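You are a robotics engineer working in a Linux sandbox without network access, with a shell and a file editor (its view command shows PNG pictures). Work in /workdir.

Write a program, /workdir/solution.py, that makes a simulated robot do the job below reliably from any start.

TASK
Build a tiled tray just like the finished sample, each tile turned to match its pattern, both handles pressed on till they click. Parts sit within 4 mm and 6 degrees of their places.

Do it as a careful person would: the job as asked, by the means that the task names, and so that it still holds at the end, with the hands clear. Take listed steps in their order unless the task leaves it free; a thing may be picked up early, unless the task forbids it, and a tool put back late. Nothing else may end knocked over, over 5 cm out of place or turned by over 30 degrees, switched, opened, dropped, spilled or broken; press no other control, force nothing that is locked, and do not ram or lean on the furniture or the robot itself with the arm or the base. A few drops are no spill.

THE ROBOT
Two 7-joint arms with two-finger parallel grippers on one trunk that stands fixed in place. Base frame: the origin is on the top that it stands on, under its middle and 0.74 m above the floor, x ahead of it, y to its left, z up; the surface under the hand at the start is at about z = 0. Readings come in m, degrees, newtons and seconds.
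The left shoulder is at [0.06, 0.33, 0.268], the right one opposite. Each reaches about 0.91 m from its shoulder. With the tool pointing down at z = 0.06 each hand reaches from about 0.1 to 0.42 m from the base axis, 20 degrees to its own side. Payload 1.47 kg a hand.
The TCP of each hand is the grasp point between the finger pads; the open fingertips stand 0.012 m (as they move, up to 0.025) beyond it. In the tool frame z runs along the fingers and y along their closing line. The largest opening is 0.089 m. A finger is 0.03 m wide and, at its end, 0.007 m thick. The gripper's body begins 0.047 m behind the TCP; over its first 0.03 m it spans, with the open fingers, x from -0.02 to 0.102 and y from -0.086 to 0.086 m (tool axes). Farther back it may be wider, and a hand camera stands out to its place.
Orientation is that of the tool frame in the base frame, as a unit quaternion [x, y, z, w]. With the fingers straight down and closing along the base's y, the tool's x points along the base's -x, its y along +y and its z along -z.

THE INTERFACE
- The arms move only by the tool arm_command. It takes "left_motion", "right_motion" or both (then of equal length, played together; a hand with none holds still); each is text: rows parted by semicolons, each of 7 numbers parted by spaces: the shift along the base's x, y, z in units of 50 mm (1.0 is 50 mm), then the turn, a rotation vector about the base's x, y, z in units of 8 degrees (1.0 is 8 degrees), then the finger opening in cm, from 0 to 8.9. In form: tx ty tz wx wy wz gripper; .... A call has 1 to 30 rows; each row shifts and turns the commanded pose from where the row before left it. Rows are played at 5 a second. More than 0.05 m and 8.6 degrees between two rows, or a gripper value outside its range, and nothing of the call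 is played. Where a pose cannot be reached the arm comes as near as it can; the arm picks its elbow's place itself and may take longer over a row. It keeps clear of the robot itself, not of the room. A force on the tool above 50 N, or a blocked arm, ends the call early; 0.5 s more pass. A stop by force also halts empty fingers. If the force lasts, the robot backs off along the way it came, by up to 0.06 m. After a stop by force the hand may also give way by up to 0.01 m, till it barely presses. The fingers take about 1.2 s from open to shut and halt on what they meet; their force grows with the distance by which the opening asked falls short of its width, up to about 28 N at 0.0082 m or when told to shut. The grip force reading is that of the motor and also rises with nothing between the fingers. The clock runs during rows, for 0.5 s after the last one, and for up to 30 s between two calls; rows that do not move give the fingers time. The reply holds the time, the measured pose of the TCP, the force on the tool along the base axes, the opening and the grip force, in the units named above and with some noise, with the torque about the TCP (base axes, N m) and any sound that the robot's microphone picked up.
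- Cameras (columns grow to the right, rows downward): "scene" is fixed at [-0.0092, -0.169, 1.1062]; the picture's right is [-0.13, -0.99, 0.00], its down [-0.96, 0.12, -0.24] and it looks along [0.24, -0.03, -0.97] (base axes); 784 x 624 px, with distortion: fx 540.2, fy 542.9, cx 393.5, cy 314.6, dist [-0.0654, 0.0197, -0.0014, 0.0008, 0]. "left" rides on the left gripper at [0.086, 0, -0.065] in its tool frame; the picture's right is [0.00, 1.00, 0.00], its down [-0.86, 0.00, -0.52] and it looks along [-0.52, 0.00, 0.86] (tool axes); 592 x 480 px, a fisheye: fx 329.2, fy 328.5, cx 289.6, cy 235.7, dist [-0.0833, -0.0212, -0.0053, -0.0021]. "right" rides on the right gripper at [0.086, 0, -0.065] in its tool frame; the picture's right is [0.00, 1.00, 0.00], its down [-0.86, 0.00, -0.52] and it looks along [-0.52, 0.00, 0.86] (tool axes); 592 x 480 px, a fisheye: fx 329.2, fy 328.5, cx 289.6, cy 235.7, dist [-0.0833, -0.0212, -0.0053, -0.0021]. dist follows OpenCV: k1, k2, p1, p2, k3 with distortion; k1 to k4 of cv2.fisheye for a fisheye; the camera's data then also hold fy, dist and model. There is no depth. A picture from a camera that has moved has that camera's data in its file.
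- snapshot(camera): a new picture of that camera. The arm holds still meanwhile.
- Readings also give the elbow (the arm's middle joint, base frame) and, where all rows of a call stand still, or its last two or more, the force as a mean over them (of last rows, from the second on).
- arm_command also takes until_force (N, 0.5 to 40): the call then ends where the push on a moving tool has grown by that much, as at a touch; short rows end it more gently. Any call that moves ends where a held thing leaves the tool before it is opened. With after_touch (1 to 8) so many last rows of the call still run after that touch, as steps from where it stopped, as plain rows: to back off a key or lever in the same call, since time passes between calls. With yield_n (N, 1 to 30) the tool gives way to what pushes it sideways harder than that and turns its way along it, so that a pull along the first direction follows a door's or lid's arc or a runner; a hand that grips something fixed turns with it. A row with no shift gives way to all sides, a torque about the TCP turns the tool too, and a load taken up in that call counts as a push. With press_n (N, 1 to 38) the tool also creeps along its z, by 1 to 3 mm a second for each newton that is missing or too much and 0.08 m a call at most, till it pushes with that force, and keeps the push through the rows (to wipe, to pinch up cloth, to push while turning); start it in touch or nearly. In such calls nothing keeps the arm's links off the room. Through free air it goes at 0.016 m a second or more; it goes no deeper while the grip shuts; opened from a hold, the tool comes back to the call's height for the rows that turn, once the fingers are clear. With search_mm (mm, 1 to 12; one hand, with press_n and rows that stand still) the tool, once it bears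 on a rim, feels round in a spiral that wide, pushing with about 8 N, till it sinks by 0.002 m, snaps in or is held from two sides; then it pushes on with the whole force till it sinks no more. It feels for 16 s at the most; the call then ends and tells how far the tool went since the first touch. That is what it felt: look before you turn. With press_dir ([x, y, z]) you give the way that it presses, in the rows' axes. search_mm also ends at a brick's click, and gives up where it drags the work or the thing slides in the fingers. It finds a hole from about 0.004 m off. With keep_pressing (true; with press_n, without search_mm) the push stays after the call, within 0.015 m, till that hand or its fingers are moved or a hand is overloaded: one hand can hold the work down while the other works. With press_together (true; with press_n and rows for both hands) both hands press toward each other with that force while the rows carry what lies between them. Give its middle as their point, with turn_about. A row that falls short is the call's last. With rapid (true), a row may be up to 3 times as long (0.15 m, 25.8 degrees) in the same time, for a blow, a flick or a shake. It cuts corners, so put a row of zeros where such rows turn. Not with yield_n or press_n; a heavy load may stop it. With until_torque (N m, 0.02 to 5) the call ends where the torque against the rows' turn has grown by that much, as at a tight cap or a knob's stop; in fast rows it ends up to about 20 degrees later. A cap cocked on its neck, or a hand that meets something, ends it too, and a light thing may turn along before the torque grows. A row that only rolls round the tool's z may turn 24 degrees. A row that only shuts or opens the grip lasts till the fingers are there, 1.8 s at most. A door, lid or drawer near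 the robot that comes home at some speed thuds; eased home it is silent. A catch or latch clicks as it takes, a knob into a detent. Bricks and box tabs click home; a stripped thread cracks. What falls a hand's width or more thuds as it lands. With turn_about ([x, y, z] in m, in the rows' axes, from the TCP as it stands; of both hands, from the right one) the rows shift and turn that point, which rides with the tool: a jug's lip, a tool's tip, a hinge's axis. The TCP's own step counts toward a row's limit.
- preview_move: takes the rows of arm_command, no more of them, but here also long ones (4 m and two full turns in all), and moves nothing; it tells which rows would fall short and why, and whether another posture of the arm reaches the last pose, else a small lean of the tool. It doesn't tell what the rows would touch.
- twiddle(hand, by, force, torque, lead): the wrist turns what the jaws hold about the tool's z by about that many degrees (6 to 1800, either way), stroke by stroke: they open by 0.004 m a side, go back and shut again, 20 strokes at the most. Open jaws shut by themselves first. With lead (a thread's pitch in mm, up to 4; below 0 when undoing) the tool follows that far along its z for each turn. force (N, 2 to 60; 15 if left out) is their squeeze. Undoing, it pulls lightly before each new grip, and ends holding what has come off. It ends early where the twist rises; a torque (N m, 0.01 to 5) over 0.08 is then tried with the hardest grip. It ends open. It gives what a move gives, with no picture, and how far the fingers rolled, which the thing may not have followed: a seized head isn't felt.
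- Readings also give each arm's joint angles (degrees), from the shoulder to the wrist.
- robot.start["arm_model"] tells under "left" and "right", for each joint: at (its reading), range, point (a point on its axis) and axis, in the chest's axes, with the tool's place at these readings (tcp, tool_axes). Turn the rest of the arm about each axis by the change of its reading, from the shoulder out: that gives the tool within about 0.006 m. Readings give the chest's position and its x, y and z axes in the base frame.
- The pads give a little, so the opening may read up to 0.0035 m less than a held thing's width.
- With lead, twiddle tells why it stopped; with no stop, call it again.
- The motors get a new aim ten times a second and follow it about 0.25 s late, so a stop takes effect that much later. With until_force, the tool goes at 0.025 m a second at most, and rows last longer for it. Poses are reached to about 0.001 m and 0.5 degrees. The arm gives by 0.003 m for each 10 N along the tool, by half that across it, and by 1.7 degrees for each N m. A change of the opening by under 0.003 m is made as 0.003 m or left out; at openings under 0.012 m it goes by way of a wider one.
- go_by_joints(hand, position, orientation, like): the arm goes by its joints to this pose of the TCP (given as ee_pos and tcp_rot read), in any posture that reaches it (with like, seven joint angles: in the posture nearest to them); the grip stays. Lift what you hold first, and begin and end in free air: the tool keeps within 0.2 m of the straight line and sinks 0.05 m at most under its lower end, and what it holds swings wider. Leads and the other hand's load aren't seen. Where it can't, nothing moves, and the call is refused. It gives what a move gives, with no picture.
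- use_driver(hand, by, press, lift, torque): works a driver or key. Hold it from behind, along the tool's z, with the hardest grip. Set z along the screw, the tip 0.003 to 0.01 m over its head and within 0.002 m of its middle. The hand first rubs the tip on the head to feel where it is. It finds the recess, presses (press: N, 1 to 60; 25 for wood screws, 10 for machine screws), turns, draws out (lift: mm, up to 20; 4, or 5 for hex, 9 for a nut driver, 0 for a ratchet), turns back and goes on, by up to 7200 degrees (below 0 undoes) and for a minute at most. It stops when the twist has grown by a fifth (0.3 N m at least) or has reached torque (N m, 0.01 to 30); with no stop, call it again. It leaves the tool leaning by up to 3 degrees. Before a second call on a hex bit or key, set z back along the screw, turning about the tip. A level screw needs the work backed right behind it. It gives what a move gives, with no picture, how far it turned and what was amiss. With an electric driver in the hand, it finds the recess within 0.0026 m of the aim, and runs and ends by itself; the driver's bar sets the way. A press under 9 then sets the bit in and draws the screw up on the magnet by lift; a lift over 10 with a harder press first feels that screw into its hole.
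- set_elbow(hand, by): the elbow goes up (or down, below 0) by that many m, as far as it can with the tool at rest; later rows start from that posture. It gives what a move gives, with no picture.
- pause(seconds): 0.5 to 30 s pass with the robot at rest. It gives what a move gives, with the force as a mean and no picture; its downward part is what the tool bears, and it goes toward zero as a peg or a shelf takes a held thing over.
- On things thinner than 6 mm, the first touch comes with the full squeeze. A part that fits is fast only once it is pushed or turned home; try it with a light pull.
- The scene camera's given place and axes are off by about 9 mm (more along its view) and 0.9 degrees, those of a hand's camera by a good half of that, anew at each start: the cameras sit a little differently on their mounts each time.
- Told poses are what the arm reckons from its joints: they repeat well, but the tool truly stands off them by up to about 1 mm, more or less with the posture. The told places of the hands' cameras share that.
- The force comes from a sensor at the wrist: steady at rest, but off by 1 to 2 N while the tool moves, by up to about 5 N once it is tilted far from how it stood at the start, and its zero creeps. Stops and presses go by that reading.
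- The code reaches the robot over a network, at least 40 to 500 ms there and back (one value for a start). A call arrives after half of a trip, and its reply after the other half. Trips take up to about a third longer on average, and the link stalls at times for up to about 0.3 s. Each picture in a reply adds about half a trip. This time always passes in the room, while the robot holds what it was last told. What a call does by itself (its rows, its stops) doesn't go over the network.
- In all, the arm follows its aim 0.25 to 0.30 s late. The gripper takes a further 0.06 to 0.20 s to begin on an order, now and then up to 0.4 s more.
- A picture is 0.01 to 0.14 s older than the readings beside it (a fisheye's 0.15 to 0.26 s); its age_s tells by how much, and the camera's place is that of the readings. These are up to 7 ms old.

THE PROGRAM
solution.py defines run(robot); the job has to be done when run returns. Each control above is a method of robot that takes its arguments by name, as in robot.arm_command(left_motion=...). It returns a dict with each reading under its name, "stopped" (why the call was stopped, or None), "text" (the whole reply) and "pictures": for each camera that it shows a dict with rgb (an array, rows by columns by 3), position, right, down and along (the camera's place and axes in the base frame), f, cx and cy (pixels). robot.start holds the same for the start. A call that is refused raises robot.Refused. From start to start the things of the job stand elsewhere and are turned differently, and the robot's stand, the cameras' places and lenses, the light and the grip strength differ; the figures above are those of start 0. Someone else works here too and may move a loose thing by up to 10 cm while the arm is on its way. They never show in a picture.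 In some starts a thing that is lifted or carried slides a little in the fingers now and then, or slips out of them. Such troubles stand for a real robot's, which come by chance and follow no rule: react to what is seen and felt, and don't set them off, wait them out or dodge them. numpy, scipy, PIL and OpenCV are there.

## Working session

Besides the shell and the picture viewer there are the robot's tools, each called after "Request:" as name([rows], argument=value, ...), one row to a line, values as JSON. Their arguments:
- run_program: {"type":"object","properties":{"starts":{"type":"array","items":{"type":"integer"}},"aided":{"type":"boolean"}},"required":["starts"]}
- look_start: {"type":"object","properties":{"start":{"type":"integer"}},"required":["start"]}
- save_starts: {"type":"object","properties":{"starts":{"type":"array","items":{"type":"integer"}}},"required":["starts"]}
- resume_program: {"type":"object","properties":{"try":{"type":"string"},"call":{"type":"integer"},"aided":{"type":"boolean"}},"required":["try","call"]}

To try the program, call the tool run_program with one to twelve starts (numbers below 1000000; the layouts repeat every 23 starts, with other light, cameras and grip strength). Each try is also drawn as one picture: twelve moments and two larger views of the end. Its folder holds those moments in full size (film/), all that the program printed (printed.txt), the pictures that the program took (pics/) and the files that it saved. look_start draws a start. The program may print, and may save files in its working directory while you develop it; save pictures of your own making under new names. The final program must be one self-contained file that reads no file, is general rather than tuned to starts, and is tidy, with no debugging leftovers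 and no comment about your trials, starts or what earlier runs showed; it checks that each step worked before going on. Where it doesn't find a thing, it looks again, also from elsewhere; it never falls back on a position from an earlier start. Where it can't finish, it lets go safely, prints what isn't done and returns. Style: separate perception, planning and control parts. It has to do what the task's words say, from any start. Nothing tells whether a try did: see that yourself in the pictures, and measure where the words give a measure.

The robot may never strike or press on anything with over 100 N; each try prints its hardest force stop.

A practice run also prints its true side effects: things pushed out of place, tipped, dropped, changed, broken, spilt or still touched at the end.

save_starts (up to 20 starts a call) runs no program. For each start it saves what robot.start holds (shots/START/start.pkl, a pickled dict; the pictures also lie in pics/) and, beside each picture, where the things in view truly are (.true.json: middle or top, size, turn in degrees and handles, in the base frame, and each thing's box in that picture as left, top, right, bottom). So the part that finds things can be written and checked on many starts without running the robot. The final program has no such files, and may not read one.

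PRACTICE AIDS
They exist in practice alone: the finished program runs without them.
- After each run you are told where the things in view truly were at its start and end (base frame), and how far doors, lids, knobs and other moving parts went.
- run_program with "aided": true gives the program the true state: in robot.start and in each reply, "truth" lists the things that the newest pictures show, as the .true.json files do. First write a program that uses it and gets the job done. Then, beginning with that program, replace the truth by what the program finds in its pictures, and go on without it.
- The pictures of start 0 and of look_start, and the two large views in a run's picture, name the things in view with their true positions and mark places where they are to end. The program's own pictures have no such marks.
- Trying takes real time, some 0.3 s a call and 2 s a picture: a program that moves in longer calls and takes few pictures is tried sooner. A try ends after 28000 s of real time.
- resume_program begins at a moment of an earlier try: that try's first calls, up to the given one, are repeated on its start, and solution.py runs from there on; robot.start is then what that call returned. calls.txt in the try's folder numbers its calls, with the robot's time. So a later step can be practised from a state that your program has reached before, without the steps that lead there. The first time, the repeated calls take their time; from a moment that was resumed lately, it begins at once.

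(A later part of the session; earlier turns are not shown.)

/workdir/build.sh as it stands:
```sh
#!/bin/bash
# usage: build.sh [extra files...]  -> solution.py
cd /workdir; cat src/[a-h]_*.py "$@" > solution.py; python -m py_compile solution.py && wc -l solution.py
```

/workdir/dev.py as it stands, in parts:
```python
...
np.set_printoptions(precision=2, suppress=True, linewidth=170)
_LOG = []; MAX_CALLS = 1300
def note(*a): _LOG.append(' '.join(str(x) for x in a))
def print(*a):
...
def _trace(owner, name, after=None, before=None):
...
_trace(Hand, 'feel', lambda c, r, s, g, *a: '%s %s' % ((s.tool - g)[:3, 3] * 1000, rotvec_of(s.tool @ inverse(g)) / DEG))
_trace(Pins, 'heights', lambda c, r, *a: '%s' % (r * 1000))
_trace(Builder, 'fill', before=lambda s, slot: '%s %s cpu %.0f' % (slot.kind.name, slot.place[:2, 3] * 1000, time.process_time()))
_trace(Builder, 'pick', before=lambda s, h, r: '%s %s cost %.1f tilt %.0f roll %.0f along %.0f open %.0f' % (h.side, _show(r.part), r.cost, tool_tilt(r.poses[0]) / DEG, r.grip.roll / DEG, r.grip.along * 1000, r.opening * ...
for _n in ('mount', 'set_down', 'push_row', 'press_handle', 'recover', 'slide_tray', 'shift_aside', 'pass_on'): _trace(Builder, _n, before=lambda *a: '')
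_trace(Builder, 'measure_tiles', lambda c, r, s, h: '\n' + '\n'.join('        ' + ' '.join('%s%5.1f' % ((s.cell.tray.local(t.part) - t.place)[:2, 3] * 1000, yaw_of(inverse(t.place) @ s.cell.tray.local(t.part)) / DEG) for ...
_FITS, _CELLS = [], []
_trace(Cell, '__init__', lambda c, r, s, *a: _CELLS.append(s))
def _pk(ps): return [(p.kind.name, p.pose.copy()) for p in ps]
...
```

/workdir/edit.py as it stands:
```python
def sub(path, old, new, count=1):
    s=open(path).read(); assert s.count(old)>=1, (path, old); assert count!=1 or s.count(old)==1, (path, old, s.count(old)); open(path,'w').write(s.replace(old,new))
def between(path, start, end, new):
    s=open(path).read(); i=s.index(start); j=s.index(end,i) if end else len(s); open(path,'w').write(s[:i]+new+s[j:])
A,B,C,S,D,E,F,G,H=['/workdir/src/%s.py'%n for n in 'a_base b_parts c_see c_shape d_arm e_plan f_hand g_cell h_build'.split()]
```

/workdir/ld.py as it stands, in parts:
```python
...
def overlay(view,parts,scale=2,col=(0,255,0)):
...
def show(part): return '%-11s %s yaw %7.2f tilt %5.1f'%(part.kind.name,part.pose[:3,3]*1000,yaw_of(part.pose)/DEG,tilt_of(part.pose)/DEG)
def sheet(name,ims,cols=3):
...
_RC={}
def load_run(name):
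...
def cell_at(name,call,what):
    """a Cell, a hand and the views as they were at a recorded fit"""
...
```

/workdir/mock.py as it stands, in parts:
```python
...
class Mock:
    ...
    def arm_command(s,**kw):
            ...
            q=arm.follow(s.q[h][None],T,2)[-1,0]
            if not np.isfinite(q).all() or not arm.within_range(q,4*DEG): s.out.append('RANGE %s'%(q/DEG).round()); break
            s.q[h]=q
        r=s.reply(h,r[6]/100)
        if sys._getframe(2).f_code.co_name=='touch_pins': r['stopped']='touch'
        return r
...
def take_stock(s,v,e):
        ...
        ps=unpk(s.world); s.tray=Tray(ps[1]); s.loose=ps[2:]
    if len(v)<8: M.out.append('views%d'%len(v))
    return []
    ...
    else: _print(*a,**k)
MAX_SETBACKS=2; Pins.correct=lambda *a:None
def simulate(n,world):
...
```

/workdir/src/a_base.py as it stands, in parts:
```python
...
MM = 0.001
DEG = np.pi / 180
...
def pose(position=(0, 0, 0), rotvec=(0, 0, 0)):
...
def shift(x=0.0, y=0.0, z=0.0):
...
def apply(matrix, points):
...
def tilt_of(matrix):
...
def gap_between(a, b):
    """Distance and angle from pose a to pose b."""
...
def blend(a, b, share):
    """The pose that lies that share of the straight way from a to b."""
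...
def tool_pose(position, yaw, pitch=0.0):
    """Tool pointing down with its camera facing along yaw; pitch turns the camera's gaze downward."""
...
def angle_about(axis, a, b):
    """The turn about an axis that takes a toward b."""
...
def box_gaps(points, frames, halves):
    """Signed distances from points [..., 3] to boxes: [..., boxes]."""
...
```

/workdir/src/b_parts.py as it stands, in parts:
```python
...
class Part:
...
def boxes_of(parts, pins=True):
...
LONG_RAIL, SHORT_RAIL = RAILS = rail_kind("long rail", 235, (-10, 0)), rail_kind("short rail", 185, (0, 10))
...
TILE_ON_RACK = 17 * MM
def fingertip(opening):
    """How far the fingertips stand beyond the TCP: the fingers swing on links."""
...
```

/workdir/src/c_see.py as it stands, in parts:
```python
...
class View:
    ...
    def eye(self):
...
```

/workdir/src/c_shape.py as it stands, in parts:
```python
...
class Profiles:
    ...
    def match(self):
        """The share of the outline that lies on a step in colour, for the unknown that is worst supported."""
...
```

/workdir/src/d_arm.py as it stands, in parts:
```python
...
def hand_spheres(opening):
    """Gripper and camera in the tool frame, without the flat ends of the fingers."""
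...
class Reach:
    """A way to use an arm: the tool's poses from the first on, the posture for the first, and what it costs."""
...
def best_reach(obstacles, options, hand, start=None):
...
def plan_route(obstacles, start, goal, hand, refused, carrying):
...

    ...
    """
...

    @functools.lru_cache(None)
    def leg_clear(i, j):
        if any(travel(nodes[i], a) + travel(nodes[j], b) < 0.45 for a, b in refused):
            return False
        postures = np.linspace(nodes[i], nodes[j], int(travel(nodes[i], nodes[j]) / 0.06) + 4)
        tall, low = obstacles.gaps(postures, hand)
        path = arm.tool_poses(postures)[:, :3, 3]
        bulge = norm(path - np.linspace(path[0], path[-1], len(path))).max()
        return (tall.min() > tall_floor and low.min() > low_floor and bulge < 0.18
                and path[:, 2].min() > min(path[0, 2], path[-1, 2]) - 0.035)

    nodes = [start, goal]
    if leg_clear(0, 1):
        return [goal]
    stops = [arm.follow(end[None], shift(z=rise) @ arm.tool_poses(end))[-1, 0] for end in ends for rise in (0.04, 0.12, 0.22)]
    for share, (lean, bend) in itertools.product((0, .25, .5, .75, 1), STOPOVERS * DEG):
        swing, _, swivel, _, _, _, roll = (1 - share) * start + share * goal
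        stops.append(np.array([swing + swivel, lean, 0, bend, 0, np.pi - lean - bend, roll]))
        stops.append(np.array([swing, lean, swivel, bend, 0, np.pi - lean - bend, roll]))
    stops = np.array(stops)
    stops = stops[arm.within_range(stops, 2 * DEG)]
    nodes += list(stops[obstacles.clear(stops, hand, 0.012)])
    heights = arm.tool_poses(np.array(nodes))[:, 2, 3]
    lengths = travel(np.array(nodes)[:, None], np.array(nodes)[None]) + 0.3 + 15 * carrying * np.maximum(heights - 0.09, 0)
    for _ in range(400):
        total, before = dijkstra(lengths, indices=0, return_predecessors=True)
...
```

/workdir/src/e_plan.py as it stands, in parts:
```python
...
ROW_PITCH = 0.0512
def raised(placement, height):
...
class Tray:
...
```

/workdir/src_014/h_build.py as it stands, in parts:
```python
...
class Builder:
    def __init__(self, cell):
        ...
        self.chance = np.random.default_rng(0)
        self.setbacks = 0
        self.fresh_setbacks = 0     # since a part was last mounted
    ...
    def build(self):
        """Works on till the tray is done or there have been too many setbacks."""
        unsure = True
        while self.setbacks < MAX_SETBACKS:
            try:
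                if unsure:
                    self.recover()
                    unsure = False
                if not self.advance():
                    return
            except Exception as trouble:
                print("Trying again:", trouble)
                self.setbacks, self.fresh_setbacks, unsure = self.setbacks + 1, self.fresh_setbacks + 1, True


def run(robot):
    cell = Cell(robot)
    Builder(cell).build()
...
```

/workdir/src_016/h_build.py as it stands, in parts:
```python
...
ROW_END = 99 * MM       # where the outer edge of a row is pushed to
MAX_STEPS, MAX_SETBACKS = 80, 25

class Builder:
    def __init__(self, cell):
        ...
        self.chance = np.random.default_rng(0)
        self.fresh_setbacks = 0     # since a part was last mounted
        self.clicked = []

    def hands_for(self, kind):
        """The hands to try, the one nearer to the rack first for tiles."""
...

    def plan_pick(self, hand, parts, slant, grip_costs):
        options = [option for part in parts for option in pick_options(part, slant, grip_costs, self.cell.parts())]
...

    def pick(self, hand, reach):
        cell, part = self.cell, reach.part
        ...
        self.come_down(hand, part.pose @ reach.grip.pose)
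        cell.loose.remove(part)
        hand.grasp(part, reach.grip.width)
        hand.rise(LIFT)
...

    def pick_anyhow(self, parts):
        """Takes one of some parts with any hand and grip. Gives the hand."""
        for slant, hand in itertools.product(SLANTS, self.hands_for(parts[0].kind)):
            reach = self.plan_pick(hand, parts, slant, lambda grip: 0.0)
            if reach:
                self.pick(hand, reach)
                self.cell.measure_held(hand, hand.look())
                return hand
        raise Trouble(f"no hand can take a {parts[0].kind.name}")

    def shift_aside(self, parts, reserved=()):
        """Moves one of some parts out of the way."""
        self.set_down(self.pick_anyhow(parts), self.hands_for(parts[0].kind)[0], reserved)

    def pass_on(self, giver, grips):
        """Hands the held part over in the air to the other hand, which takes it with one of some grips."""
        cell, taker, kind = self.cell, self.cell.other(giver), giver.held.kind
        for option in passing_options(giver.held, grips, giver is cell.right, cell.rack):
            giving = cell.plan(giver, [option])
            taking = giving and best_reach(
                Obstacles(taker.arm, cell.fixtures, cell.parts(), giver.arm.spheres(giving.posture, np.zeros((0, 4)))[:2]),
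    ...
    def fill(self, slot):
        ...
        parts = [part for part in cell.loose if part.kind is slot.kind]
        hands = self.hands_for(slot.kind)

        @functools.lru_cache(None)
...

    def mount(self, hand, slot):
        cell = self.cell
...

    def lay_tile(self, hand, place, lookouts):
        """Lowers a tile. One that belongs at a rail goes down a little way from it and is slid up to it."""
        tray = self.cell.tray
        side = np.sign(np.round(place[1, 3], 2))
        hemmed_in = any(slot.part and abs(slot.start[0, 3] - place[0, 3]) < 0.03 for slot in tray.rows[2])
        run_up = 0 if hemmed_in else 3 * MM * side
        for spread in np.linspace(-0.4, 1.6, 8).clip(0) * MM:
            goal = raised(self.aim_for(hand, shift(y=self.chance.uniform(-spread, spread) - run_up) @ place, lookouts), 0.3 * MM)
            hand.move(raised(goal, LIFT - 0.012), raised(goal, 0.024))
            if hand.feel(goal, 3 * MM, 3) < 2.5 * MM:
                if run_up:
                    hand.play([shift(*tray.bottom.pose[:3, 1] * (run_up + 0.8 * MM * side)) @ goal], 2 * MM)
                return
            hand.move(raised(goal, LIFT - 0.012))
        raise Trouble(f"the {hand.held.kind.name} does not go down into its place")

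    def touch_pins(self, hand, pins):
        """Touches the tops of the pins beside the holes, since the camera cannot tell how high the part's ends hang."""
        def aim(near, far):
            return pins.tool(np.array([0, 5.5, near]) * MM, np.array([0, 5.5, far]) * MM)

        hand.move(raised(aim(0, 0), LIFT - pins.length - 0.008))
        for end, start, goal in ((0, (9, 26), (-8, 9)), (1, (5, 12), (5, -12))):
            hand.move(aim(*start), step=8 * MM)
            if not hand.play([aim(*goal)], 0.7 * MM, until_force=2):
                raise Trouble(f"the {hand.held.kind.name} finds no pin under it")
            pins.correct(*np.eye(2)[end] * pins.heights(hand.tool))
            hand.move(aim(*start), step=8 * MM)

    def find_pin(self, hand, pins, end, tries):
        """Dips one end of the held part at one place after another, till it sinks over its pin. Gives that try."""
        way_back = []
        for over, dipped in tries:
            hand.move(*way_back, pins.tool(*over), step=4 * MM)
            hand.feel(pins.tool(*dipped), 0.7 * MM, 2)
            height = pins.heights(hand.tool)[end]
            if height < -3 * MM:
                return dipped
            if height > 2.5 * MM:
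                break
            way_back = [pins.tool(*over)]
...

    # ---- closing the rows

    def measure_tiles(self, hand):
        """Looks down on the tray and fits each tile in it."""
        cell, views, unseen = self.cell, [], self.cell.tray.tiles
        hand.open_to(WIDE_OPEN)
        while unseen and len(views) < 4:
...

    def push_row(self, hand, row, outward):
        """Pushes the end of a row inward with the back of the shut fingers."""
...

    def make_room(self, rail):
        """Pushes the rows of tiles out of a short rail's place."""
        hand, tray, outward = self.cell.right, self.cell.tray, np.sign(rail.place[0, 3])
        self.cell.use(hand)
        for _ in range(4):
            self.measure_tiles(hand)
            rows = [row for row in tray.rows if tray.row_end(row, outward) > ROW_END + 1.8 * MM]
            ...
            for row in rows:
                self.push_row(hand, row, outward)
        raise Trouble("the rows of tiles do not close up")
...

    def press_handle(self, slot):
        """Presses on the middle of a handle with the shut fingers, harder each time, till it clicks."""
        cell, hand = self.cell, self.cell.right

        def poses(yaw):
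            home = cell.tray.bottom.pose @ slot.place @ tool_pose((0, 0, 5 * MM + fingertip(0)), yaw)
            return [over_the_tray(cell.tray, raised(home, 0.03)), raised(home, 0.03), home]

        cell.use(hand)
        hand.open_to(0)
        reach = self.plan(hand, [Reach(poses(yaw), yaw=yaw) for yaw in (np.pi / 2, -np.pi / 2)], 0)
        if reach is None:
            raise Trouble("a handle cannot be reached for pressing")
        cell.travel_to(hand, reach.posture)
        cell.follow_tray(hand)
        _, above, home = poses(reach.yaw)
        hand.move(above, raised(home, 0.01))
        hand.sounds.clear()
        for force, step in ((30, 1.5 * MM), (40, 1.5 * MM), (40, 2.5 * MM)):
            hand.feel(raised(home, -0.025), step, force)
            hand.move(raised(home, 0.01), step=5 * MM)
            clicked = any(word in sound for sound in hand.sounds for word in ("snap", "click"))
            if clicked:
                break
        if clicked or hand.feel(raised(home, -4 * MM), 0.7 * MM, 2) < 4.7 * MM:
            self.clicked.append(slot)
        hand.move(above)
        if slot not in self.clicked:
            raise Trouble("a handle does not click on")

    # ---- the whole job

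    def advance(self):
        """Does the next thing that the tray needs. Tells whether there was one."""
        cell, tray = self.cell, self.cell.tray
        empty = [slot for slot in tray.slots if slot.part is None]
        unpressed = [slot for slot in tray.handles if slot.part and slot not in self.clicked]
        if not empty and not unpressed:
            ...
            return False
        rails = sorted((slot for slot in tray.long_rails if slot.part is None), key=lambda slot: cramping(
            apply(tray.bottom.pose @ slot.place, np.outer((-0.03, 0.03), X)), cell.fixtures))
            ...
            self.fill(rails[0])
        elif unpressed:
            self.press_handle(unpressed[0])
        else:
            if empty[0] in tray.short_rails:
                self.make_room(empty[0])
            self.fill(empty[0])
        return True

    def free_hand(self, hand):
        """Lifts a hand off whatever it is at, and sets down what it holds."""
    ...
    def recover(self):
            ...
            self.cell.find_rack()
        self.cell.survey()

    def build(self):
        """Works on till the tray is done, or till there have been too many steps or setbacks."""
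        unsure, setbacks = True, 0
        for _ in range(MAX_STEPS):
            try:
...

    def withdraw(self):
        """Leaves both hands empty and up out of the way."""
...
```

```bash
cd /workdir; cat > x6.py <<'E'
exec(open('edit.py').read())
between(H,"MAX_STEPS, MAX_SETBACKS","    def hands_for(",'''MAX_STEPS = 120
MAX_SETBACKS = 12       # in a row, with no part mounted in between


class Builder:
    def __init__(self, cell):
        self.cell, self.chance = cell, cell.chance
        self.setbacks = 0       # since a part was last mounted
        self.clicked, self.pressed = [], []

''')
sub(H,"self.fresh_setbacks","self.setbacks",0)
between(H,"    def plan_pick(","    def pick(self",'''    def plan_pick(self, parts, grip_costs=lambda hand, grip: 0.0):
        """The hand that can best take one of some parts, and its way; None if there is none."""
        for slant in SLANTS:
            plans = []
            for rank, hand in enumerate(self.hands_for(parts[0].kind)):
                options = [option for part in parts
                           for option in pick_options(part, slant, functools.partial(grip_costs, hand), self.cell.parts())]
                reach = self.plan(hand, options, max((option.opening for option in options), default=0))
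                plans += [(reach.cost + 2 * rank, hand, reach)] if reach else []
            if plans:
                return min(plans, key=lambda plan: plan[0])[1:]
        return None

    def come_down(self, hand, goal):
        hand.move(raised(goal, LIFT - 0.012), raised(goal, 0.022))
        for step in (4 * MM, 2 * MM):
            hand.feel(goal, step, 3)
            if gap_between(hand.tool, goal)[0] < 2 * MM:
                return
        raise Trouble("the fingers met something on their way down")

''')
sub(H,"        cell.loose.remove(part)\n","        cell.take_away(part)\n")
between(H,"    def pick_anyhow(","    def pass_on(",'''    def pick_anyhow(self, parts):
        """Takes one of some parts with any hand and grip or, if none can be got at, a part beside them. Gives the hand."""
        cell = self.cell
        movable = cell.loose + [slot.part for slot in cell.tray.tiles if slot.part]
        beside = [other for other in movable if other not in parts
                  and box_gaps(part_spheres(other)[:, :3], *boxes_of(parts)).min() < 0.03]
        plan = self.plan_pick(parts) or (beside and self.plan_pick(beside))
        if not plan:
            raise Trouble(f"no hand can take a {parts[0].kind.name}")
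        hand, reach = plan
        self.pick(hand, reach)
        cell.measure_held(hand, hand.look())
        return hand

    def shift_aside(self, parts, reserved=()):
        """Moves one of some parts out of the way."""
        hand = self.pick_anyhow(parts)
        self.set_down(hand, self.hands_for(hand.held.kind)[0], reserved)

''')
between(H,"        hands = self.hands_for(slot.kind)\n","    def mount(self",'''
        @functools.lru_cache(None)
        def mounting_cost(hand, grip):
            options = suits_mounting(slot.kind, grip) and mount_options(
                cell.tray, slot, Part(slot.kind, inverse(grip.pose)), grip.width, cell.parts())
            reach = options and best_reach(cell.obstacles(hand), options, hand_spheres(grip.width + 0.006))
            return reach.cost if reach else None

        plan = self.plan_pick(parts, mounting_cost)
        if plan:
            self.pick(*plan)
            return self.mount(plan[0], slot)
        for slant, hand in itertools.product(SLANTS, self.hands_for(slot.kind)):
            grips = [family[0] for family in grips_of(slot.kind, slant) if mounting_cost(hand, family[0]) is not None]
            if not grips:
                continue
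            holder = self.pick_anyhow(parts)
            if slot.kind in TILES or holder.held.kind is not slot.kind or holder.held.pose[2, 2] < -0.85:
                self.setbacks += 0.5
                return self.set_down(holder, hand)
            self.turn_upright(holder, grips) if holder is hand else self.pass_on(holder, grips)
            return self.mount(hand, slot)
        raise Trouble(f"the place of a {slot.kind.name} cannot be reached")

''')
between(H,"    def lay_tile(","    # ---- closing the rows",'''    def lay_tile(self, hand, place, lookouts):
        """Lowers a tile. One that belongs at a rail goes down a little way from it and is slid up to it."""
        tray = self.cell.tray
        side = np.sign(np.round(place[1, 3], 2))
        run_up = 0 if tray.column(place)[2].part else 3 * MM * side
        for spread in np.linspace(-0.4, 1.6, 8).clip(0) * MM:
            goal = raised(self.aim_for(hand, shift(y=self.chance.uniform(-spread, spread) - run_up) @ place, lookouts), 0.3 * MM)
            hand.move(raised(goal, LIFT - 0.012), raised(goal, 0.024))
            left = hand.feel(goal, 3 * MM, 3)
            if left < 6 * MM:
                if run_up:
                    clear = raised(goal, max(left, 0) + 0.8 * MM)
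                    hand.play([clear, shift(*tray.bottom.pose[:3, 1] * (run_up + 1.2 * MM * side)) @ clear], 2 * MM)
                return
            hand.move(raised(goal, LIFT - 0.012))
        raise Trouble(f"the {hand.held.kind.name} does not go down into its place")

    def touch_pins(self, hand, pins):
        """Touches the tops of the pins beside the holes, since the camera cannot tell how high the part's ends hang."""
        def aim(*heights):
            return pins.tool(np.array([0, 5.5, 5.5]) * MM, np.array(heights) * MM)

        hand.move(raised(aim(0, 0), LIFT - pins.length - 0.008))
        for end, start, goal in ((0, (9, 26), (-8, 9)), (1, (5, 12), (5, -12))):
            hand.move(aim(*start), step=8 * MM)
            if not hand.play([aim(*goal)], 0.7 * MM, until_force=2):
                raise Trouble(f"the {hand.held.kind.name} finds no pin under it")
            pins.correct(*np.eye(2)[end] * pins.hole(hand.tool, end)[2])
            hand.move(aim(*start), step=8 * MM)

    def find_pin(self, hand, pins, search, end):
        """Dips one end of the held part at the likeliest place, again and again, till it sinks over its pin."""
        over, dipped = np.array([[(3.5, 14.5), (-7, 4)], [(-7, 3.5), (-7, -7)]])[end] * MM
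        way_back = []
        for _ in range(16):
            offset = search.likeliest(end)
            hand.move(*way_back, pins.tool(offset, over), step=4 * MM)
            hand.feel(pins.tool(offset, dipped), 0.7 * MM, 2)
            hole = pins.hole(hand.tool, end)
            sank = hole[2] < -4 * MM
            if hole[2] < 2 * MM:
                search.note(hole[:2], end, sank)
            if sank:
                return
            way_back = [pins.tool(offset, over)]
        raise Trouble(f"the {hand.held.kind.name} does not find its pin")

    def slip_on_pins(self, hand, place, lookouts):
        """Lowers a rail or a handle over two pins: first the end under the camera, then the other, then both."""
        pins, search = Pins(self.aim_for(hand, place, lookouts) @ hand.held.pose, hand.held), PinSearch(self.chance)
        self.touch_pins(hand, pins)
        for end in (0, 1):
            self.find_pin(hand, pins, search, end)
        middle, left = search.middle(), pins.length - 9 * MM
        if hand.held.kind is SHORT_RAIL:    # its tongues have to pass the long rails' shoulders
            middle[1:] += 0.4 * MM * np.sign(place[0, 3] * self.cell.tray.bottom.pose[:3, 0] @ pins.top[:3, 1])
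        for x, y in spiral(10) * 0.4 * MM:
            seat = pins.tool(middle + (x, y, y), (-pins.length, -pins.length))
            hand.move(raised(seat, min(left + 2 * MM, pins.length - 5 * MM)), step=2 * MM)
            left = hand.feel(seat, 1.5 * MM, 2.5)
            if left < 3.5 * MM:
                return
        raise Trouble(f"the {hand.held.kind.name} does not go down on its pins")

''')
sub(H,"    # ---- closing the rows","    # ---- pushing tiles")
between(H,"    def push_row(","    def make_room(",'''    def push(self, start, ends):
        """Lowers the shut fingers into the tray and pushes with their backs toward some points, given in its frame.

        Gives where the fingers got to.
        """
        cell, tray = self.cell, self.cell.tray
        across = angle_about(Z, Y, np.append(np.subtract(ends[0], start), 0))

        def poses(yaw):
            first, *rest = (tray.bottom.pose @ tool_pose((*point, 2 * MM + fingertip(0)), yaw) for point in (start, *ends))
            return [over_the_tray(tray, raised(first, LIFT)), raised(first, LIFT), first, *rest, raised(rest[-1], LIFT)]

        for hand in (cell.right, cell.left):
            reach = self.plan(hand, [Reach(poses(yaw), yaw=yaw) for yaw in (across, across + np.pi)], 0)
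            if reach:
                break
        else:
            raise Trouble("a tile that has to be pushed cannot be reached")
        cell.use(hand)
        hand.open_to(0)
        cell.travel_to(hand, reach.posture)
        cell.follow_tray(hand)
        first, *goals = poses(reach.yaw)[2:-1]
        self.come_down(hand, first)
        for goal in goals:
            hand.feel(goal, 3 * MM, 5)
        reached, clear = apply(inverse(tray.bottom.pose), hand.tool[:3, 3]), blend(hand.aim, first, 0.3)
        hand.move(clear, raised(clear, LIFT))
        return reached

    def widen_gap(self, slot):
        """Pushes the tiles on both sides of a slot of the middle row up to their rails."""
        tray, x = self.cell.tray, slot.start[0, 3]
        self.push((x, 0), [(x, side * (ROW_PITCH - 0.023 - FINGER_THICKNESS)) for side in (1, -1)])
        for other in tray.column(slot.start)[:2]:
            local = tray.local(other.part)
            other.part.pose = tray.bottom.pose @ shift(y=other.place[1, 3] - local[1, 3]) @ local

    def push_row(self, row, outward):
        """Pushes the end of a row inward."""
        tray, y = self.cell.tray, row[0].place[1, 3]
        start, end = ((outward * (x + FINGER_THICKNESS), y) for x in (tray.row_end(row, outward) + 5 * MM, ROW_END))
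        front = outward * self.push(start, [end])[0] - FINGER_THICKNESS - 0.025
        for slot in sorted(row, key=lambda slot: -outward * slot.place[0, 3]):
            ahead = min(front - outward * tray.local(slot.part)[0, 3], 0)
            slot.part.pose = tray.bottom.pose @ shift(outward * ahead) @ tray.local(slot.part)
            front = outward * tray.local(slot.part)[0, 3] - 0.05

''')
sub(H,'''        hand, tray, outward = self.cell.right, self.cell.tray, np.sign(rail.place[0, 3])
        self.cell.use(hand)
        for _ in range(4):
            self.measure_tiles(hand)''','''        tray, outward = self.cell.tray, np.sign(rail.place[0, 3])
        for _ in range(4):
            self.measure_tiles()''')
sub(H,"self.push_row(hand, row, outward)","self.push_row(row, outward)")
sub(H,'''    def measure_tiles(self, hand):
        """Looks down on the tray and fits each tile in it."""
        cell, views, unseen = self.cell, [], self.cell.tray.tiles
''','''    def measure_tiles(self):
        """Looks down on the tray and fits each tile in it."""
        cell, hand, views, unseen = self.cell, self.cell.right, [], self.cell.tray.tiles
        cell.use(hand)
''')
between(H,"    def press_handle(","    # ---- the whole job",'''    def press_handle(self, slot):
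        """Presses on a handle with the shut fingers till it clicks: on its middle, harder each time, then toward its ends."""
        cell, hand = self.cell, self.cell.right

        def home(along, yaw):
            return cell.tray.bottom.pose @ slot.place @ tool_pose((along, 0, 5 * MM + fingertip(0)), yaw)

        def press(along, force):
            seat = home(along, reach.yaw)
            hand.move(raised(seat, 0.01), step=8 * MM)
            hand.play([raised(seat, -0.022)], 1.5 * MM, **({"until_force": force} if force else {}))
            hand.move(raised(seat, 0.01), step=5 * MM)

        cell.use(hand)
        hand.open_to(0)
        above = {yaw: raised(home(0, yaw), 0.03) for yaw in (np.pi / 2, -np.pi / 2)}
        reach = self.plan(hand, [Reach([over_the_tray(cell.tray, tool), tool, home(0, yaw)], yaw=yaw) for yaw, tool in above.items()], 0)
        if reach is None:
            raise Trouble("a handle cannot be reached for pressing")
        cell.travel_to(hand, reach.posture)
        cell.follow_tray(hand)
        hand.move(above[reach.yaw])
        hand.heard_click()
        self.pressed.append(slot)
        for presses in HANDLE_PRESSES:
            for along, force in presses:
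                press(along, force)
            if hand.heard_click():
                self.clicked.append(slot)
                break
        hand.move(above[reach.yaw])
        if slot not in self.clicked:
            raise Trouble("a handle does not click on")

''')
sub(H,"MAX_STEPS = 120\n",'''# Rounds of (place along a handle, force in N); with no force given, the robot's own stop at 50 N ends the press.
HANDLE_PRESSES = [[(0, 30)], [(0, 40)], [(0, None)], [(0.045, 40), (-0.045, 40), (0, None)]]
MAX_STEPS = 120
''')
between(H,"        unpressed = [slot for slot in tray.handles","        rails = sorted(",'''        if not empty:
            unpressed = [slot for slot in tray.handles if slot not in self.clicked and self.pressed.count(slot) < 3]
            self.press_handle(min(unpressed, key=self.pressed.count)) if unpressed else self.measure_tiles()
            return bool(unpressed)
''')
sub(H,'''        elif unpressed:
            self.press_handle(unpressed[0])
        else:
            if empty[0] in tray.short_rails:
                self.make_room(empty[0])
''','''        else:
            if empty[0] in tray.short_rails:
                self.make_room(empty[0])
            elif empty[0] in tray.rows[2] and (tray.gap_for(empty[0]) < 51.3 * MM or self.setbacks > 1):
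                self.widen_gap(empty[0])
''')
sub(H,'''        self.cell.survey()
''','''        missing = self.cell.survey()
        if missing:
            on_top = [part for part in self.cell.loose if part.kind in TILES and part.pose[2, 3] > TILE_ON_RACK + 3 * MM]
            if on_top:      # it may hide another
                self.shift_aside(on_top)
            raise Trouble("could not find: " + ", ".join(missing))
''')
between(H,"        unsure, setbacks = True, 0\n","    def withdraw(",'''        unsure = True
        for _ in range(MAX_STEPS):
            try:
                if unsure:
                    self.recover()
                    unsure = False
                if not self.advance():
                    return
            except Exception as trouble:
                print("Setback:", trouble)
                unsure, self.setbacks = True, self.setbacks + 1
                if self.setbacks >= MAX_SETBACKS:
                    return

''')
sub('dev.py',"_trace(Pins, 'heights', lambda c, r, *a: '%s' % (r * 1000))","_trace(Pins, 'hole', lambda c, r, s, t, e: '%d %s' % (e, r * 1000))\n_trace(PinSearch, 'middle', lambda c, r, s: '%s' % (r * 1000))")
sub('dev.py',"'push_row', 'press_handle'","'push_row', 'widen_gap', 'press_handle'")
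sub('dev.py',"lambda c, r, s, h: '\\n' + '\\n'.join('        ' + ' '","lambda c, r, s: '\\n' + '\\n'.join('        ' + ' '")
sub('dev.py',"MAX_CALLS = 1300","MAX_CALLS = 1500")
sub('dev.py',"_FITS, _CELLS = [], []","_trace(Tray, 'gap_for', lambda c, r, *a: '%.1f' % (r * 1000))\n_FITS, _CELLS = [], []")
E
python x6.py && ./build.sh dev.py && cat > pins.py <<'E'
import sys,re
for run in sys.argv[1:]:
    out=''; kind=''
    for l in open(f'runs/{run}/trace.txt'):
        if l.startswith('FILL'): kind=l[5]+l.split()[2][0]
        m=re.match(r'\s+#(\d+)',l)
        if m: c=m.group(1)
        if l.startswith('MOUNT'): out+=f' |{kind}#{c}:'
        if l.startswith('WIDEN'): out+=' WIDEN'
        if 'gap_for <' in l: out+=' g'+l.split()[-1]
        v=[float(x) for x in l.split('[')[1].split(']')[0].split()] if 'hole <' in l or 'feel <' in l or 'middle <' in l else 0
        if 'hole <touch' in l: out+=' T%.1f'%v[2]
        if 'hole <find' in l: out+=' %.1f'%v[2]+'*'*(v[2]<-4)
        if 'middle <' in l: out+=' <%.1f %.1f %.1f>'%tuple(v)
        if 'feel <slip_on' in l or 'feel <lay' in l: out+=' (%.1f)'%v[2]
        if l.startswith('PRESS'): out+=' |P'
        m=re.search(r"'until_force': ([34]0)|limit at (\d+)",l)
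        if m: out+=' %sN'%(m.group(1) or m.group(2))
        if "'heard'" in l: out+=' ♪'+re.search(r"'heard': (.*?)[,}]",l).group(1)[:14]
        if l.startswith('>>> Setb'): out+=' !'+l[13:52].strip()
    print(run,out)
E
cat mkworld.py
```

```text
2404 solution.py
exec(open('/workdir/ld.py').read())
W=pickle.load(open('worlds.pkl','rb')) if os.path.exists('worlds.pkl') else {}
for d in sorted(glob.glob('runs/*/fits.pkl')):
    s=int(d.split('start')[1].split('/')[0])%23
    if s in W: continue
    fits,_=pickle.load(open(d,'rb')); tr=open(d[:-8]+'trace.txt').read()
    m=re.search(r'take_stock <survey missing \[\]\n((?:          .*\n)+)',tr)
    if not m: continue
    parts=[]
    for l in m.group(1).strip('\n').split('\n'):
        n,p,y,t=re.match(r'\s+(?:loose )?([a-z ]+?) \[(.*?)\] y(\S+) t(\S+)',l).groups()
        parts.append((n,flat_pose(*np.array(p.split(),float)/1000,float(y)*DEG)@turn(X,float(t)*DEG)))
    W[s]=parts
for s in (0,6,7,8,10,13,14,16,19,20,21,22):
    if s in W: continue
    vs,ry,_=survey_data(s); sc=[Part(FIXTURES,shift(y=ry)),Part(PEDESTALS,np.eye(4)),Part(RACK,shift(y=ry))]; area=BENCH_TOP+(0,ry)
    ps=find_shapes(vs,BOARD,1,area,sc)
    for k in (*RAILS,HANDLE): ps+=find_shapes(vs,k,2,area,sc+ps)
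    for t in truth(s):
        if 'tile' in t['name']: ps.append(Part(KINDS[t['name']],flat_pose(*t['centre'][:2],.017,t['yaw']*DEG)))
    W[s]=[(p.kind.name,p.pose) for p in sc[2:]+ps]
pickle.dump(W,open('worlds.pkl','wb'))
for s in sorted(W):
    ps=unpk(W[s]); print(s,len(ps),'ry %.2f'%ps[0].pose[1,3],' '.join('%s(%.2f,%.2f,%.0f)r%.0f'%(p.kind.name[0]+('_' if tilt_of(p.pose)>1 else ''),*p.pose[:2,3],wrap(yaw_of(p.pose),np.pi)/DEG,100*norm(p.pose[:2,3]-(.06,-.33))) for p in ps[1:] if p.kind not in TILES))
```

```bash
cd /workdir; python mkworld.py | cut -c1-60; sed -i "s/MAX_SETBACKS=2; Pins.correct=lambda \*a:None/MAX_SETBACKS=2; Pins.correct=lambda *a:None; Hand.heard_click=lambda s:True; wrapm('widen_gap',lambda *a:'W')/; s/if len(v)<8: M.out/if len(v)<8: M.out/" mock.py; sed -i "s/if sys._getframe(2).f_code.co_name=='touch_pins': r\['stopped'\]='touch'/if sys._getframe(2).f_code.co_name=='touch_pins': r['stopped']='touch'/" mock.py; (timeout 550 python mock.py 9 19 0 1 2 > o1.txt 2>&1 &) ; timeout 550 python mock.py 14 17 3 4 5 > o2.txt 2>&1; sleep 5; cat o1.txt o2.txt
```

```text
0 20 ry -0.05 t(0.37,-0.43,-89)r33 l(0.17,-0.34,66)r11 l(0.2
6 20 ry -0.05 t(0.26,-0.34,-78)r21 l(0.26,-0.54,0)r29 l(0.31
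7 20 ry 0.35 t(0.28,0.06,38)r44 l(0.32,-0.12,-5)r33 l(0.27,-
8 20 ry 0.25 t(0.32,-0.05,-14)r38 l(0.44,-0.27,5)r38 l(0.13,
9 20 ry 0.25 t(0.32,-0.03,71)r40 l(0.36,-0.27,-4)r31 l(0.33,
10 20 ry -0.15 t(0.37,-0.49,43)r35 l(0.12,-0.57,-79)r25 l(0.
13 20 ry 0.05 t(0.30,-0.24,-22)r25 l(0.30,-0.67,1)r41 l(0.17
14 20 ry 0.05 t(0.32,-0.20,-7)r29 l(0.29,-0.35,6)r23 l(0.27,
16 20 ry 0.25 t(0.33,-0.02,-7)r41 l(0.46,-0.23,-24)r41 l(0.2
19 20 ry 0.25 t(0.29,-0.08,79)r34 l(0.11,0.01,86)r34 l(0.49,
20 20 ry -0.16 t(0.42,-0.41,-85)r37 l(0.41,-0.63,3)r46 l(0.2
21 20 ry 0.35 t(0.25,0.08,31)r45 l(0.49,-0.44,2)r44 l(0.24,-
22 20 ry -0.06 t(0.31,-0.34,87)r25 l(0.12,-0.51,-69)r19 l(0.
 9 ry 0.25 cal7 l l F cal7 v C B B C C B B C B/14 F F B/14 v B > > > s > > > s h h <> <> P P | calls 425 high 0.23 24s
14 ry 0.05 cal7 l SLIDE[ 3. -3.] l/17 c b b c c b b c b f f b > > > s > > > s h <> <> h <> <> P P | calls 410 high 0.30 24s
Traceback (most recent call last):
  File "/workdir/mock.py", line 64, in <module>
    for n in map(int,sys.argv[1:]): simulate(n,WORLDS[n])
                                               ~~~~~~^^^
KeyError: 17
```

```bash
cd /workdir; cat o1.txt; grep -h "take_stock" runs/016_start17/trace.txt | head -3; ls runs/010_start1; grep -h "take_stock\|survey" runs/010_start1/trace.txt | head -3
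```

```text
 9 ry 0.25 cal7 l l F cal7 v C B B C C B B C B/14 F F B/14 v B > > > s > > > s h h <> <> P P | calls 425 high 0.23 24s
       take_stock <g missing []
       take_stock <g missing []
       take_stock <g missing []
calls.txt
film
film.png
fits.pkl
log.pkl
pics
printed.txt
solution.py
trace.txt
       take_stock <g missing []
       take_stock <g missing []
       take_stock <g missing []
```

```bash
cd /workdir; sed -i 's/take_stock <survey missing/take_stock <\\w+ missing/' mkworld.py; python mkworld.py | cut -c1-12 | paste -sd' '; sleep 20; cat o1.txt; (timeout 500 python mock.py 17 3 4 5 6 7 8 10 11 > o1.txt 2>&1 &) ; timeout 500 python mock.py 19 0 1 2 12 13 15 16 18 20 21 22 > o2.txt 2>&1; cat o1.txt o2.txt
```

```text
0 20 ry -0.0 1 20 ry 0.25 2 20 ry 0.24 3 20 ry 0.25 4 20 ry 0.31 5 20 ry 0.05 6 20 ry -0.0 7 20 ry 0.35 8 20 ry 0.25 9 20 ry 0.25 10 20 ry -0. 11 20 ry 0.3 12 20 ry 0.2 13 20 ry 0.0 14 20 ry 0.0 15 20 ry 0.2 16 20 ry 0.2 17 20 ry 0.0 18 20 ry -0. 19 20 ry 0.2 20 20 ry -0. 21 20 ry 0.3 22 20 ry -0.
 9 ry 0.25 cal7 l l F cal7 v C B B C C B B C B/14 F F B/14 v B > > > s > > > s h h <> <> P P | calls 425 high 0.23 24s
19 ry 0.25 cal7 l SLIDE[2. 4.] l C cal7 B B C C RANGE [nan nan nan nan nan nan nan] B B C B/14 F F B/14 > > > s > > > s h <> <> h <> <> P P | calls 424 high 0.29 26s
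17 ry 0.05 cal7 l SLIDE[ 4. -5.] l c b b c c b b c b f f b > > > s > > > s h <> <> h <> <> P P | calls 414 high 0.30 27s
 3 ry 0.25 cal7 l SLIDE[5. 2.] l C cal7 B B C C B B C B/14 F F B/14 v B > > > s > > > s h h/3 <> <> P P | calls 419 high 0.23 26s
 4 ry 0.31 cal7 l SLIDE[0. 0.] l C cal7 B B C C B B/14 C B/14 F F B/14 > > > s > > > s h h/8 <> <> P P | calls 407 high 0.22 25s
 5 ry 0.05 cal7 l SLIDE[0. 3.] l c v c b b c/3 c b b c b f f b > > > s > > > s h/3 <> <> h/3 <> <> P P | calls 429 high 0.23 25s
 6 ry -0.05 cal7 l SLIDE[ 9. -8.] l c b b c c b b c b f f b > > > s > > > s h h <> <> P P | calls 404 high 0.23 22s
 7 ry 0.35 cal7 l SLIDE[4. 0.] l C cal7 B B C C B B/14 C B/14 F F B/14 > > > s > > > s h <> <> h <> <> P P | calls 417 high 0.22 26s
 8 ry 0.25 cal7 l l/14 C cal7 B B C C B B C B/14 F F B/14 > > > s > > > s h <> <> h <> <> P P | calls 423 high 0.30 28s
10 ry -0.15 cal7 l SLIDE[-5. -3.] l c b b c c b b c b f f b/14 > > > s > > > s h h <> <> P P | calls 404 high 0.25 19s
11 ry 0.35 cal7 l SLIDE[-5. -2.] l C cal7 B B C C B B/14 C B/14 F F B/14 > > > s > > > s h/3 <> <> h/3 <> <> P P | calls 422 high 0.23 28s
19 ry 0.25 cal7 l SLIDE[2. 4.] l C cal7 B B C C RANGE [nan nan nan nan nan nan nan] B B C B/14 F F B/14 > > > s > > > s h <> <> h <> <> P P | calls 424 high 0.29 29s
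 0 ry -0.05 cal7 l l/14 c b b c c b b c b f f b > > > s > > > s h h <> <> P P | calls 395 high 0.23 21s
 1 ry 0.25 cal7 l SLIDE[-4.  2.] l C cal7 B B C C B B C B/14 F F B/14 v B > > > s > > > s h/3 <> <> h/3 <> <> P P | calls 434 high 0.29 27s
 2 ry 0.24 cal7 l SLIDE[-3.  3.] l C cal7 B B C C B B C B/14 F F B/14 v B > > > s > > > s h h/3 <> <> P P | calls 419 high 0.30 27s
12 ry 0.26 cal7 l SLIDE[1. 0.] l C cal7 B B C C B B C B/14 F F B/14 v B > > > s > > > s h/3 <> <> h/27 <> <> P P | calls 436 high 0.29 29s
13 ry 0.05 cal7 l SLIDE[6. 3.] l b v c b b c c b b c b f f b > > > s > > > s h <> <> h <> <> P P | calls 429 high 0.30 27s
15 ry 0.25 cal7 l SLIDE[ 4. -3.] l C cal7 B B C C B B C B/14 F F B/14 v B > > > s > > > s h h <> <> P P | calls 423 high 0.18 24s
16 ry 0.25 cal7 l SLIDE[-1.  0.] l C cal7 B B C C B B C B/14 F F B/14 > > > s > > > s h <> <> h RANGE [nan nan nan nan nan nan nan] <> <> P P | calls 423 high 0.29 26s
18 ry -0.06 cal7 l l v SLIDE[  9. -12.] l c b b c c b b c b f f b > > > s > > > s h <> <> h <> <> P P | calls 432 high 0.23 22s
20 ry -0.16 cal7 l SLIDE[-5. -3.] l c b b c c b b c b f f b/14 > > > s > > > s h h P P | calls 383 high 0.14 19s
21 ry 0.35 cal7 l s v SLIDE[7. 0.] l C cal7 v C B B C C B B/14 C B/14 F F B/24 > > > s > > > s h h <> <> P P | calls 433 high 0.22 26s
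22 ry -0.06 cal7 l SLIDE[ 6. -8.] l c b b c c b b c b f f b > > > s > > > s h h <> <> P P | calls 404 high 0.23 22s
```

```bash
cd /workdir; sed -i "s/s.out.append('RANGE %s'%(q\/DEG).round()); break/s.out.append('RANGE %s %s from %s in %s'%((q\/DEG).round(),T[:3,3].round(3),(s.q[h]\/DEG).round(),[sys._getframe(i).f_code.co_name for i in (2,3,4)])); break/" mock.py; python mock.py 19 16
```

```text
19 ry 0.25 cal7 l SLIDE[2. 4.] l C cal7 B B C C RANGE [nan nan nan nan nan nan nan] [0.46 0.34 0.09] from [  76.    8.  -76.  144.   13.   35. -102.] in ['rise', 'pick', 'w'] B B C B/14 F F B/14 > > > s > > > s h <> <> h <> <> P P | calls 424 high 0.29 27s
16 ry 0.25 cal7 l SLIDE[-1.  0.] l C cal7 B B C C B B C B/14 F F B/14 > > > s > > > s h <> <> h RANGE [nan nan nan nan nan nan nan] [ 0.37 -0.56  0.08] from [ 40.   8. -75. 145.  14.  34. -52.] in ['rise', 'pick', 'w'] <> <> P P | calls 423 high 0.29 25s
```

```bash
cd /workdir; cat > t64.py <<'E'
exec(open('/workdir/ld.py').read())
# all surveys of a run with the present code
for name in sys.argv[1:]:
    vs,fits=load_run(name); prev=[]
    calls=[c for n,c,f in fits if n=='take_stock']
    for call in calls:
        c,h,views=cell_at(name,call,'take_stock'); t=time.time()
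        before=sum(1 for s in c.tray.slots if s.part) if c.tray else 0
        miss=c.take_stock(views,[])
        odd=[show(p) for p in c.loose if tilt_of(p.pose)>1*DEG and p.kind in TILES or (p.kind in TILES and min(abs(p.pose[2,3]-z) for z in (.009,.017))>.0015) or in_the_way([c.tray.bottom.pose],p,.002)]
        print(name[9:],call,'slots',before,'->',sum(1 for s in c.tray.slots if s.part),'miss',miss,'%.0fs'%(time.time()-t),odd,flush=True)
    _RC.clear()
E
(timeout 570 python t64.py 016_start17 016_start32 016_start18 > o1.txt 2>&1 &) ; timeout 570 python t64.py 016_start14 016_start45 016_start42 016_start7 > o2.txt 2>&1; sleep 10; cut -c1-260 o1.txt o2.txt
```

```text
Still running in the background as job /tmp/bash_jobs.1000/ddbd634544c6 (pid 8020).
```

```bash
cd /workdir; cut -c1-260 o1.txt o2.txt; pgrep -af t64
```

```text
17 33 slots 0 -> 0 miss [] 15s []
17 58 slots 0 -> 0 miss [] 11s []
17 157 slots 2 -> 2 miss [] 18s ['corner tile [ 342.54 -270.21   18.17] yaw -134.71 tilt   0.2']
17 197 slots 2 -> 2 miss [] 27s ['flower tile [365.31  47.09  18.64] yaw    4.30 tilt   0.1', 'corner tile [369.78 -38.97  19.07] yaw   93.58 tilt   0.1', 'corner tile [ 186.62 -664.48   20.3 ] yaw  163.49 tilt  22.7', 'border tile [200.08 -39.14  18.76] yaw -
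17 337 slots 9 -> 9 miss [] 19s ['corner tile [ 357.44 -240.21   23.29] yaw  -13.00 tilt  11.6']
17 406 slots 9 -> 9 miss [] 31s ['border tile [200.81 134.34  18.97] yaw   -2.43 tilt   0.0']
17 498 slots 11 -> 12 miss [] 19s []
17 600 slots 12 -> 13 miss [] 19s []
17 654 slots 9 -> 10 miss [] 28s ['corner tile [ 409.16 -116.89   18.36] yaw    4.17 tilt   0.0']
17 708 slots 10 -> 10 miss [] 27s ['corner tile [ 578.51 -630.89   10.68] yaw  -74.99 tilt   0.1']
17 733 slots 8 -> 10 miss [] 29s []
17 901 slots 14 -> 14 miss [] 18s []
17 926 slots 11 -> 14 miss [] 16s []
17 954 slots 11 -> 13 miss [] 19s ['corner tile [ 439.58 -430.4    10.66] yaw  -29.02 tilt   0.1']
17 979 slots 11 -> 13 miss [] 20s []
17 1033 slots 13 -> 13 miss [] 18s []
17 1058 slots 11 -> 13 miss [] 20s []
17 1084 slots 13 -> 13 miss [] 17s []
17 1115 slots 10 -> 12 miss [] 28s []
17 1131 slots 9 -> 12 miss [] 28s ['corner tile [  60.75 -698.48   10.73] yaw -179.98 tilt   0.1']
17 1156 slots 10 -> 12 miss [] 29s ['corner tile [ 439.73 -430.58   10.67] yaw  -29.14 tilt   0.2', 'corner tile [  60.91 -698.74   11.06] yaw -179.89 tilt   0.0']
17 1181 slots 11 -> 12 miss [] 28s ['corner tile [  60.99 -698.67   10.54] yaw -179.99 tilt   0.0']
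17 1206 slots 11 -> 11 miss [] 29s ['corner tile [  60.61 -698.73   10.85] yaw -179.88 tilt   0.0', 'border tile [ 313.27 -180.21   17.39] yaw -178.89 tilt   0.1']
17 1222 slots 11 -> 11 miss [] 28s ['corner tile [  60.85 -698.31   10.6 ] yaw  179.89 tilt   0.0', 'border tile [ 313.09 -180.13   17.65] yaw -178.83 tilt   0.1']
14 33 slots 0 -> 0 miss [] 14s ['corner tile [456.81 135.25  15.39] yaw   87.91 tilt   0.2', 'border tile [199.93 135.62  18.54] yaw   -2.56 tilt   0.1', 'border tile [371.41 135.43  14.9 ] yaw   -0.70 tilt   0.1']
14 527 slots 15 -> 15 miss [] 13s []
14 543 slots 13 -> 15 miss [] 14s []
14 559 slots 13 -> 15 miss [] 15s []
14 575 slots 13 -> 15 miss [] 15s []
14 591 slots 14 -> 15 miss [] 15s []
14 607 slots 13 -> 15 miss [] 17s []
14 623 slots 14 -> 15 miss [] 16s []
14 639 slots 13 -> 15 miss [] 15s []
14 655 slots 14 -> 15 miss [] 16s []
14 671 slots 13 -> 15 miss [] 16s []
14 687 slots 14 -> 15 miss [] 15s []
14 703 slots 14 -> 15 miss [] 15s []
14 719 slots 13 -> 15 miss [] 15s []
14 735 slots 14 -> 15 miss [] 15s []
14 751 slots 13 -> 15 miss [] 16s []
14 767 slots 12 -> 15 miss [] 15s []
14 783 slots 13 -> 15 miss [] 15s []
14 799 slots 13 -> 15 miss [] 13s []
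14 815 slots 13 -> 15 miss [] 14s []
14 831 slots 13 -> 15 miss [] 15s []
14 847 slots 13 -> 15 miss [] 16s []
14 863 slots 13 -> 15 miss [] 15s []
14 879 slots 14 -> 15 miss [] 14s []
14 1017 slots 17 -> 17 miss [] 13s []
45 35 slots 0 -> 0 miss [] 18s []
45 200 slots 6 -> 6 miss [] 18s ['corner tile [284.35  53.09  17.16] yaw   97.48 tilt  16.9']
45 282 slots 9 -> 9 miss [] 16s ['corner tile [433.73 -19.24  14.27] yaw  111.21 tilt   9.2']
45 378 slots 13 -> 13 miss [] 16s []
45 629 slots 17 -> 17 miss [] 14s []
45 656 slots 17 -> 17 miss [] 14s []
45 672 slots 16 -> 17 miss [] 14s []
42 34 slots 0 -> 0 miss ['long rail'] 63s []
```

```bash
cd /workdir; cat > t65.py <<'E'
exec(open('/workdir/ld.py').read())
c,h,views=cell_at('016_start42',34,'take_stock')
_m=meet
def meet(part,others):
    r=_m(part,others)
    if r and sys._getframe(1).f_code.co_name=='find_shapes': print('meet',show(part),[show(o) for o in others if _m(part,[o])])
    return r
print(c.take_stock(views,[]))
for p in c.parts():
    if p.kind not in TILES: print(show(p))
E
python t65.py; grep -A9 -m1 take_stock runs/016_start42/trace.txt
```

```text
meet long rail   [112.91  11.67   8.04] yaw   85.48 tilt  90.0 ['long rail   [112.76  13.14   9.62] yaw   85.57 tilt   0.0']
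meet long rail   [112.91  11.67   8.04] yaw  -94.52 tilt  90.0 ['long rail   [112.76  13.14   9.62] yaw   85.57 tilt   0.0']
['long rail']
rack        [  0.   243.38   0.  ] yaw    0.00 tilt   0.0
tray bottom [295.53 -82.33   7.59] yaw   78.89 tilt   0.1
long rail   [112.76  13.14   9.62] yaw   85.57 tilt   0.0
short rail  [ 230.23 -281.87    9.78] yaw    0.16 tilt   0.0
short rail  [ 292.8  -344.35   10.21] yaw  177.92 tilt   0.0
handle      [ 283.16 -522.06    5.87] yaw  165.97 tilt  95.0
handle      [ 381.71 -435.49    6.21] yaw  169.25 tilt  95.0
       take_stock <g missing ['long rail']
          rack [  0.   243.38   0.  ] y0.00 t0.0
          tray bottom [295.53 -82.33   7.59] y78.89 t0.1
          loose long rail [112.76  13.14   9.62] y85.57 t0.0
          loose short rail [ 230.23 -281.87    9.78] y0.16 t0.0
          loose short rail [ 292.8  -344.35   10.21] y177.92 t0.0
          loose handle [ 283.16 -522.06    5.87] y165.97 t95.0
          loose handle [ 381.71 -435.49    6.21] y169.25 t95.0
          loose corner tile [284.95 247.85  17.6 ] y3.28 t0.0
          loose corner tile [285.25 334.63  17.5 ] y91.41 t0.0
```

```bash
cd /workdir; grep -A6 "take_stock" runs/016_start42/trace.txt | sed -n 9,16p; grep -c . o2.txt; cat > t66.py <<'E'
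exec(open('/workdir/ld.py').read())
c,h,views=cell_at('016_start42',34,'take_stock')
sheet('a.jpg',[overlay(v,[],1) for v in views],3)
E
python t66.py
```

```text
       take_stock <g missing []
          rack [  0.   243.38   0.  ] y0.00 t0.0
          tray bottom [295.54 -82.73   7.2 ] y78.94 t0.0
          loose long rail [ 484.86 -168.42    9.66] y98.69 t0.0
          loose long rail [113.15  12.69   8.16] y-94.58 t90.0
          loose short rail [ 292.64 -344.72    9.34] y177.93 t0.0
          loose short rail [ 229.95 -282.48    9.79] y-0.28 t0.0
--
33
```

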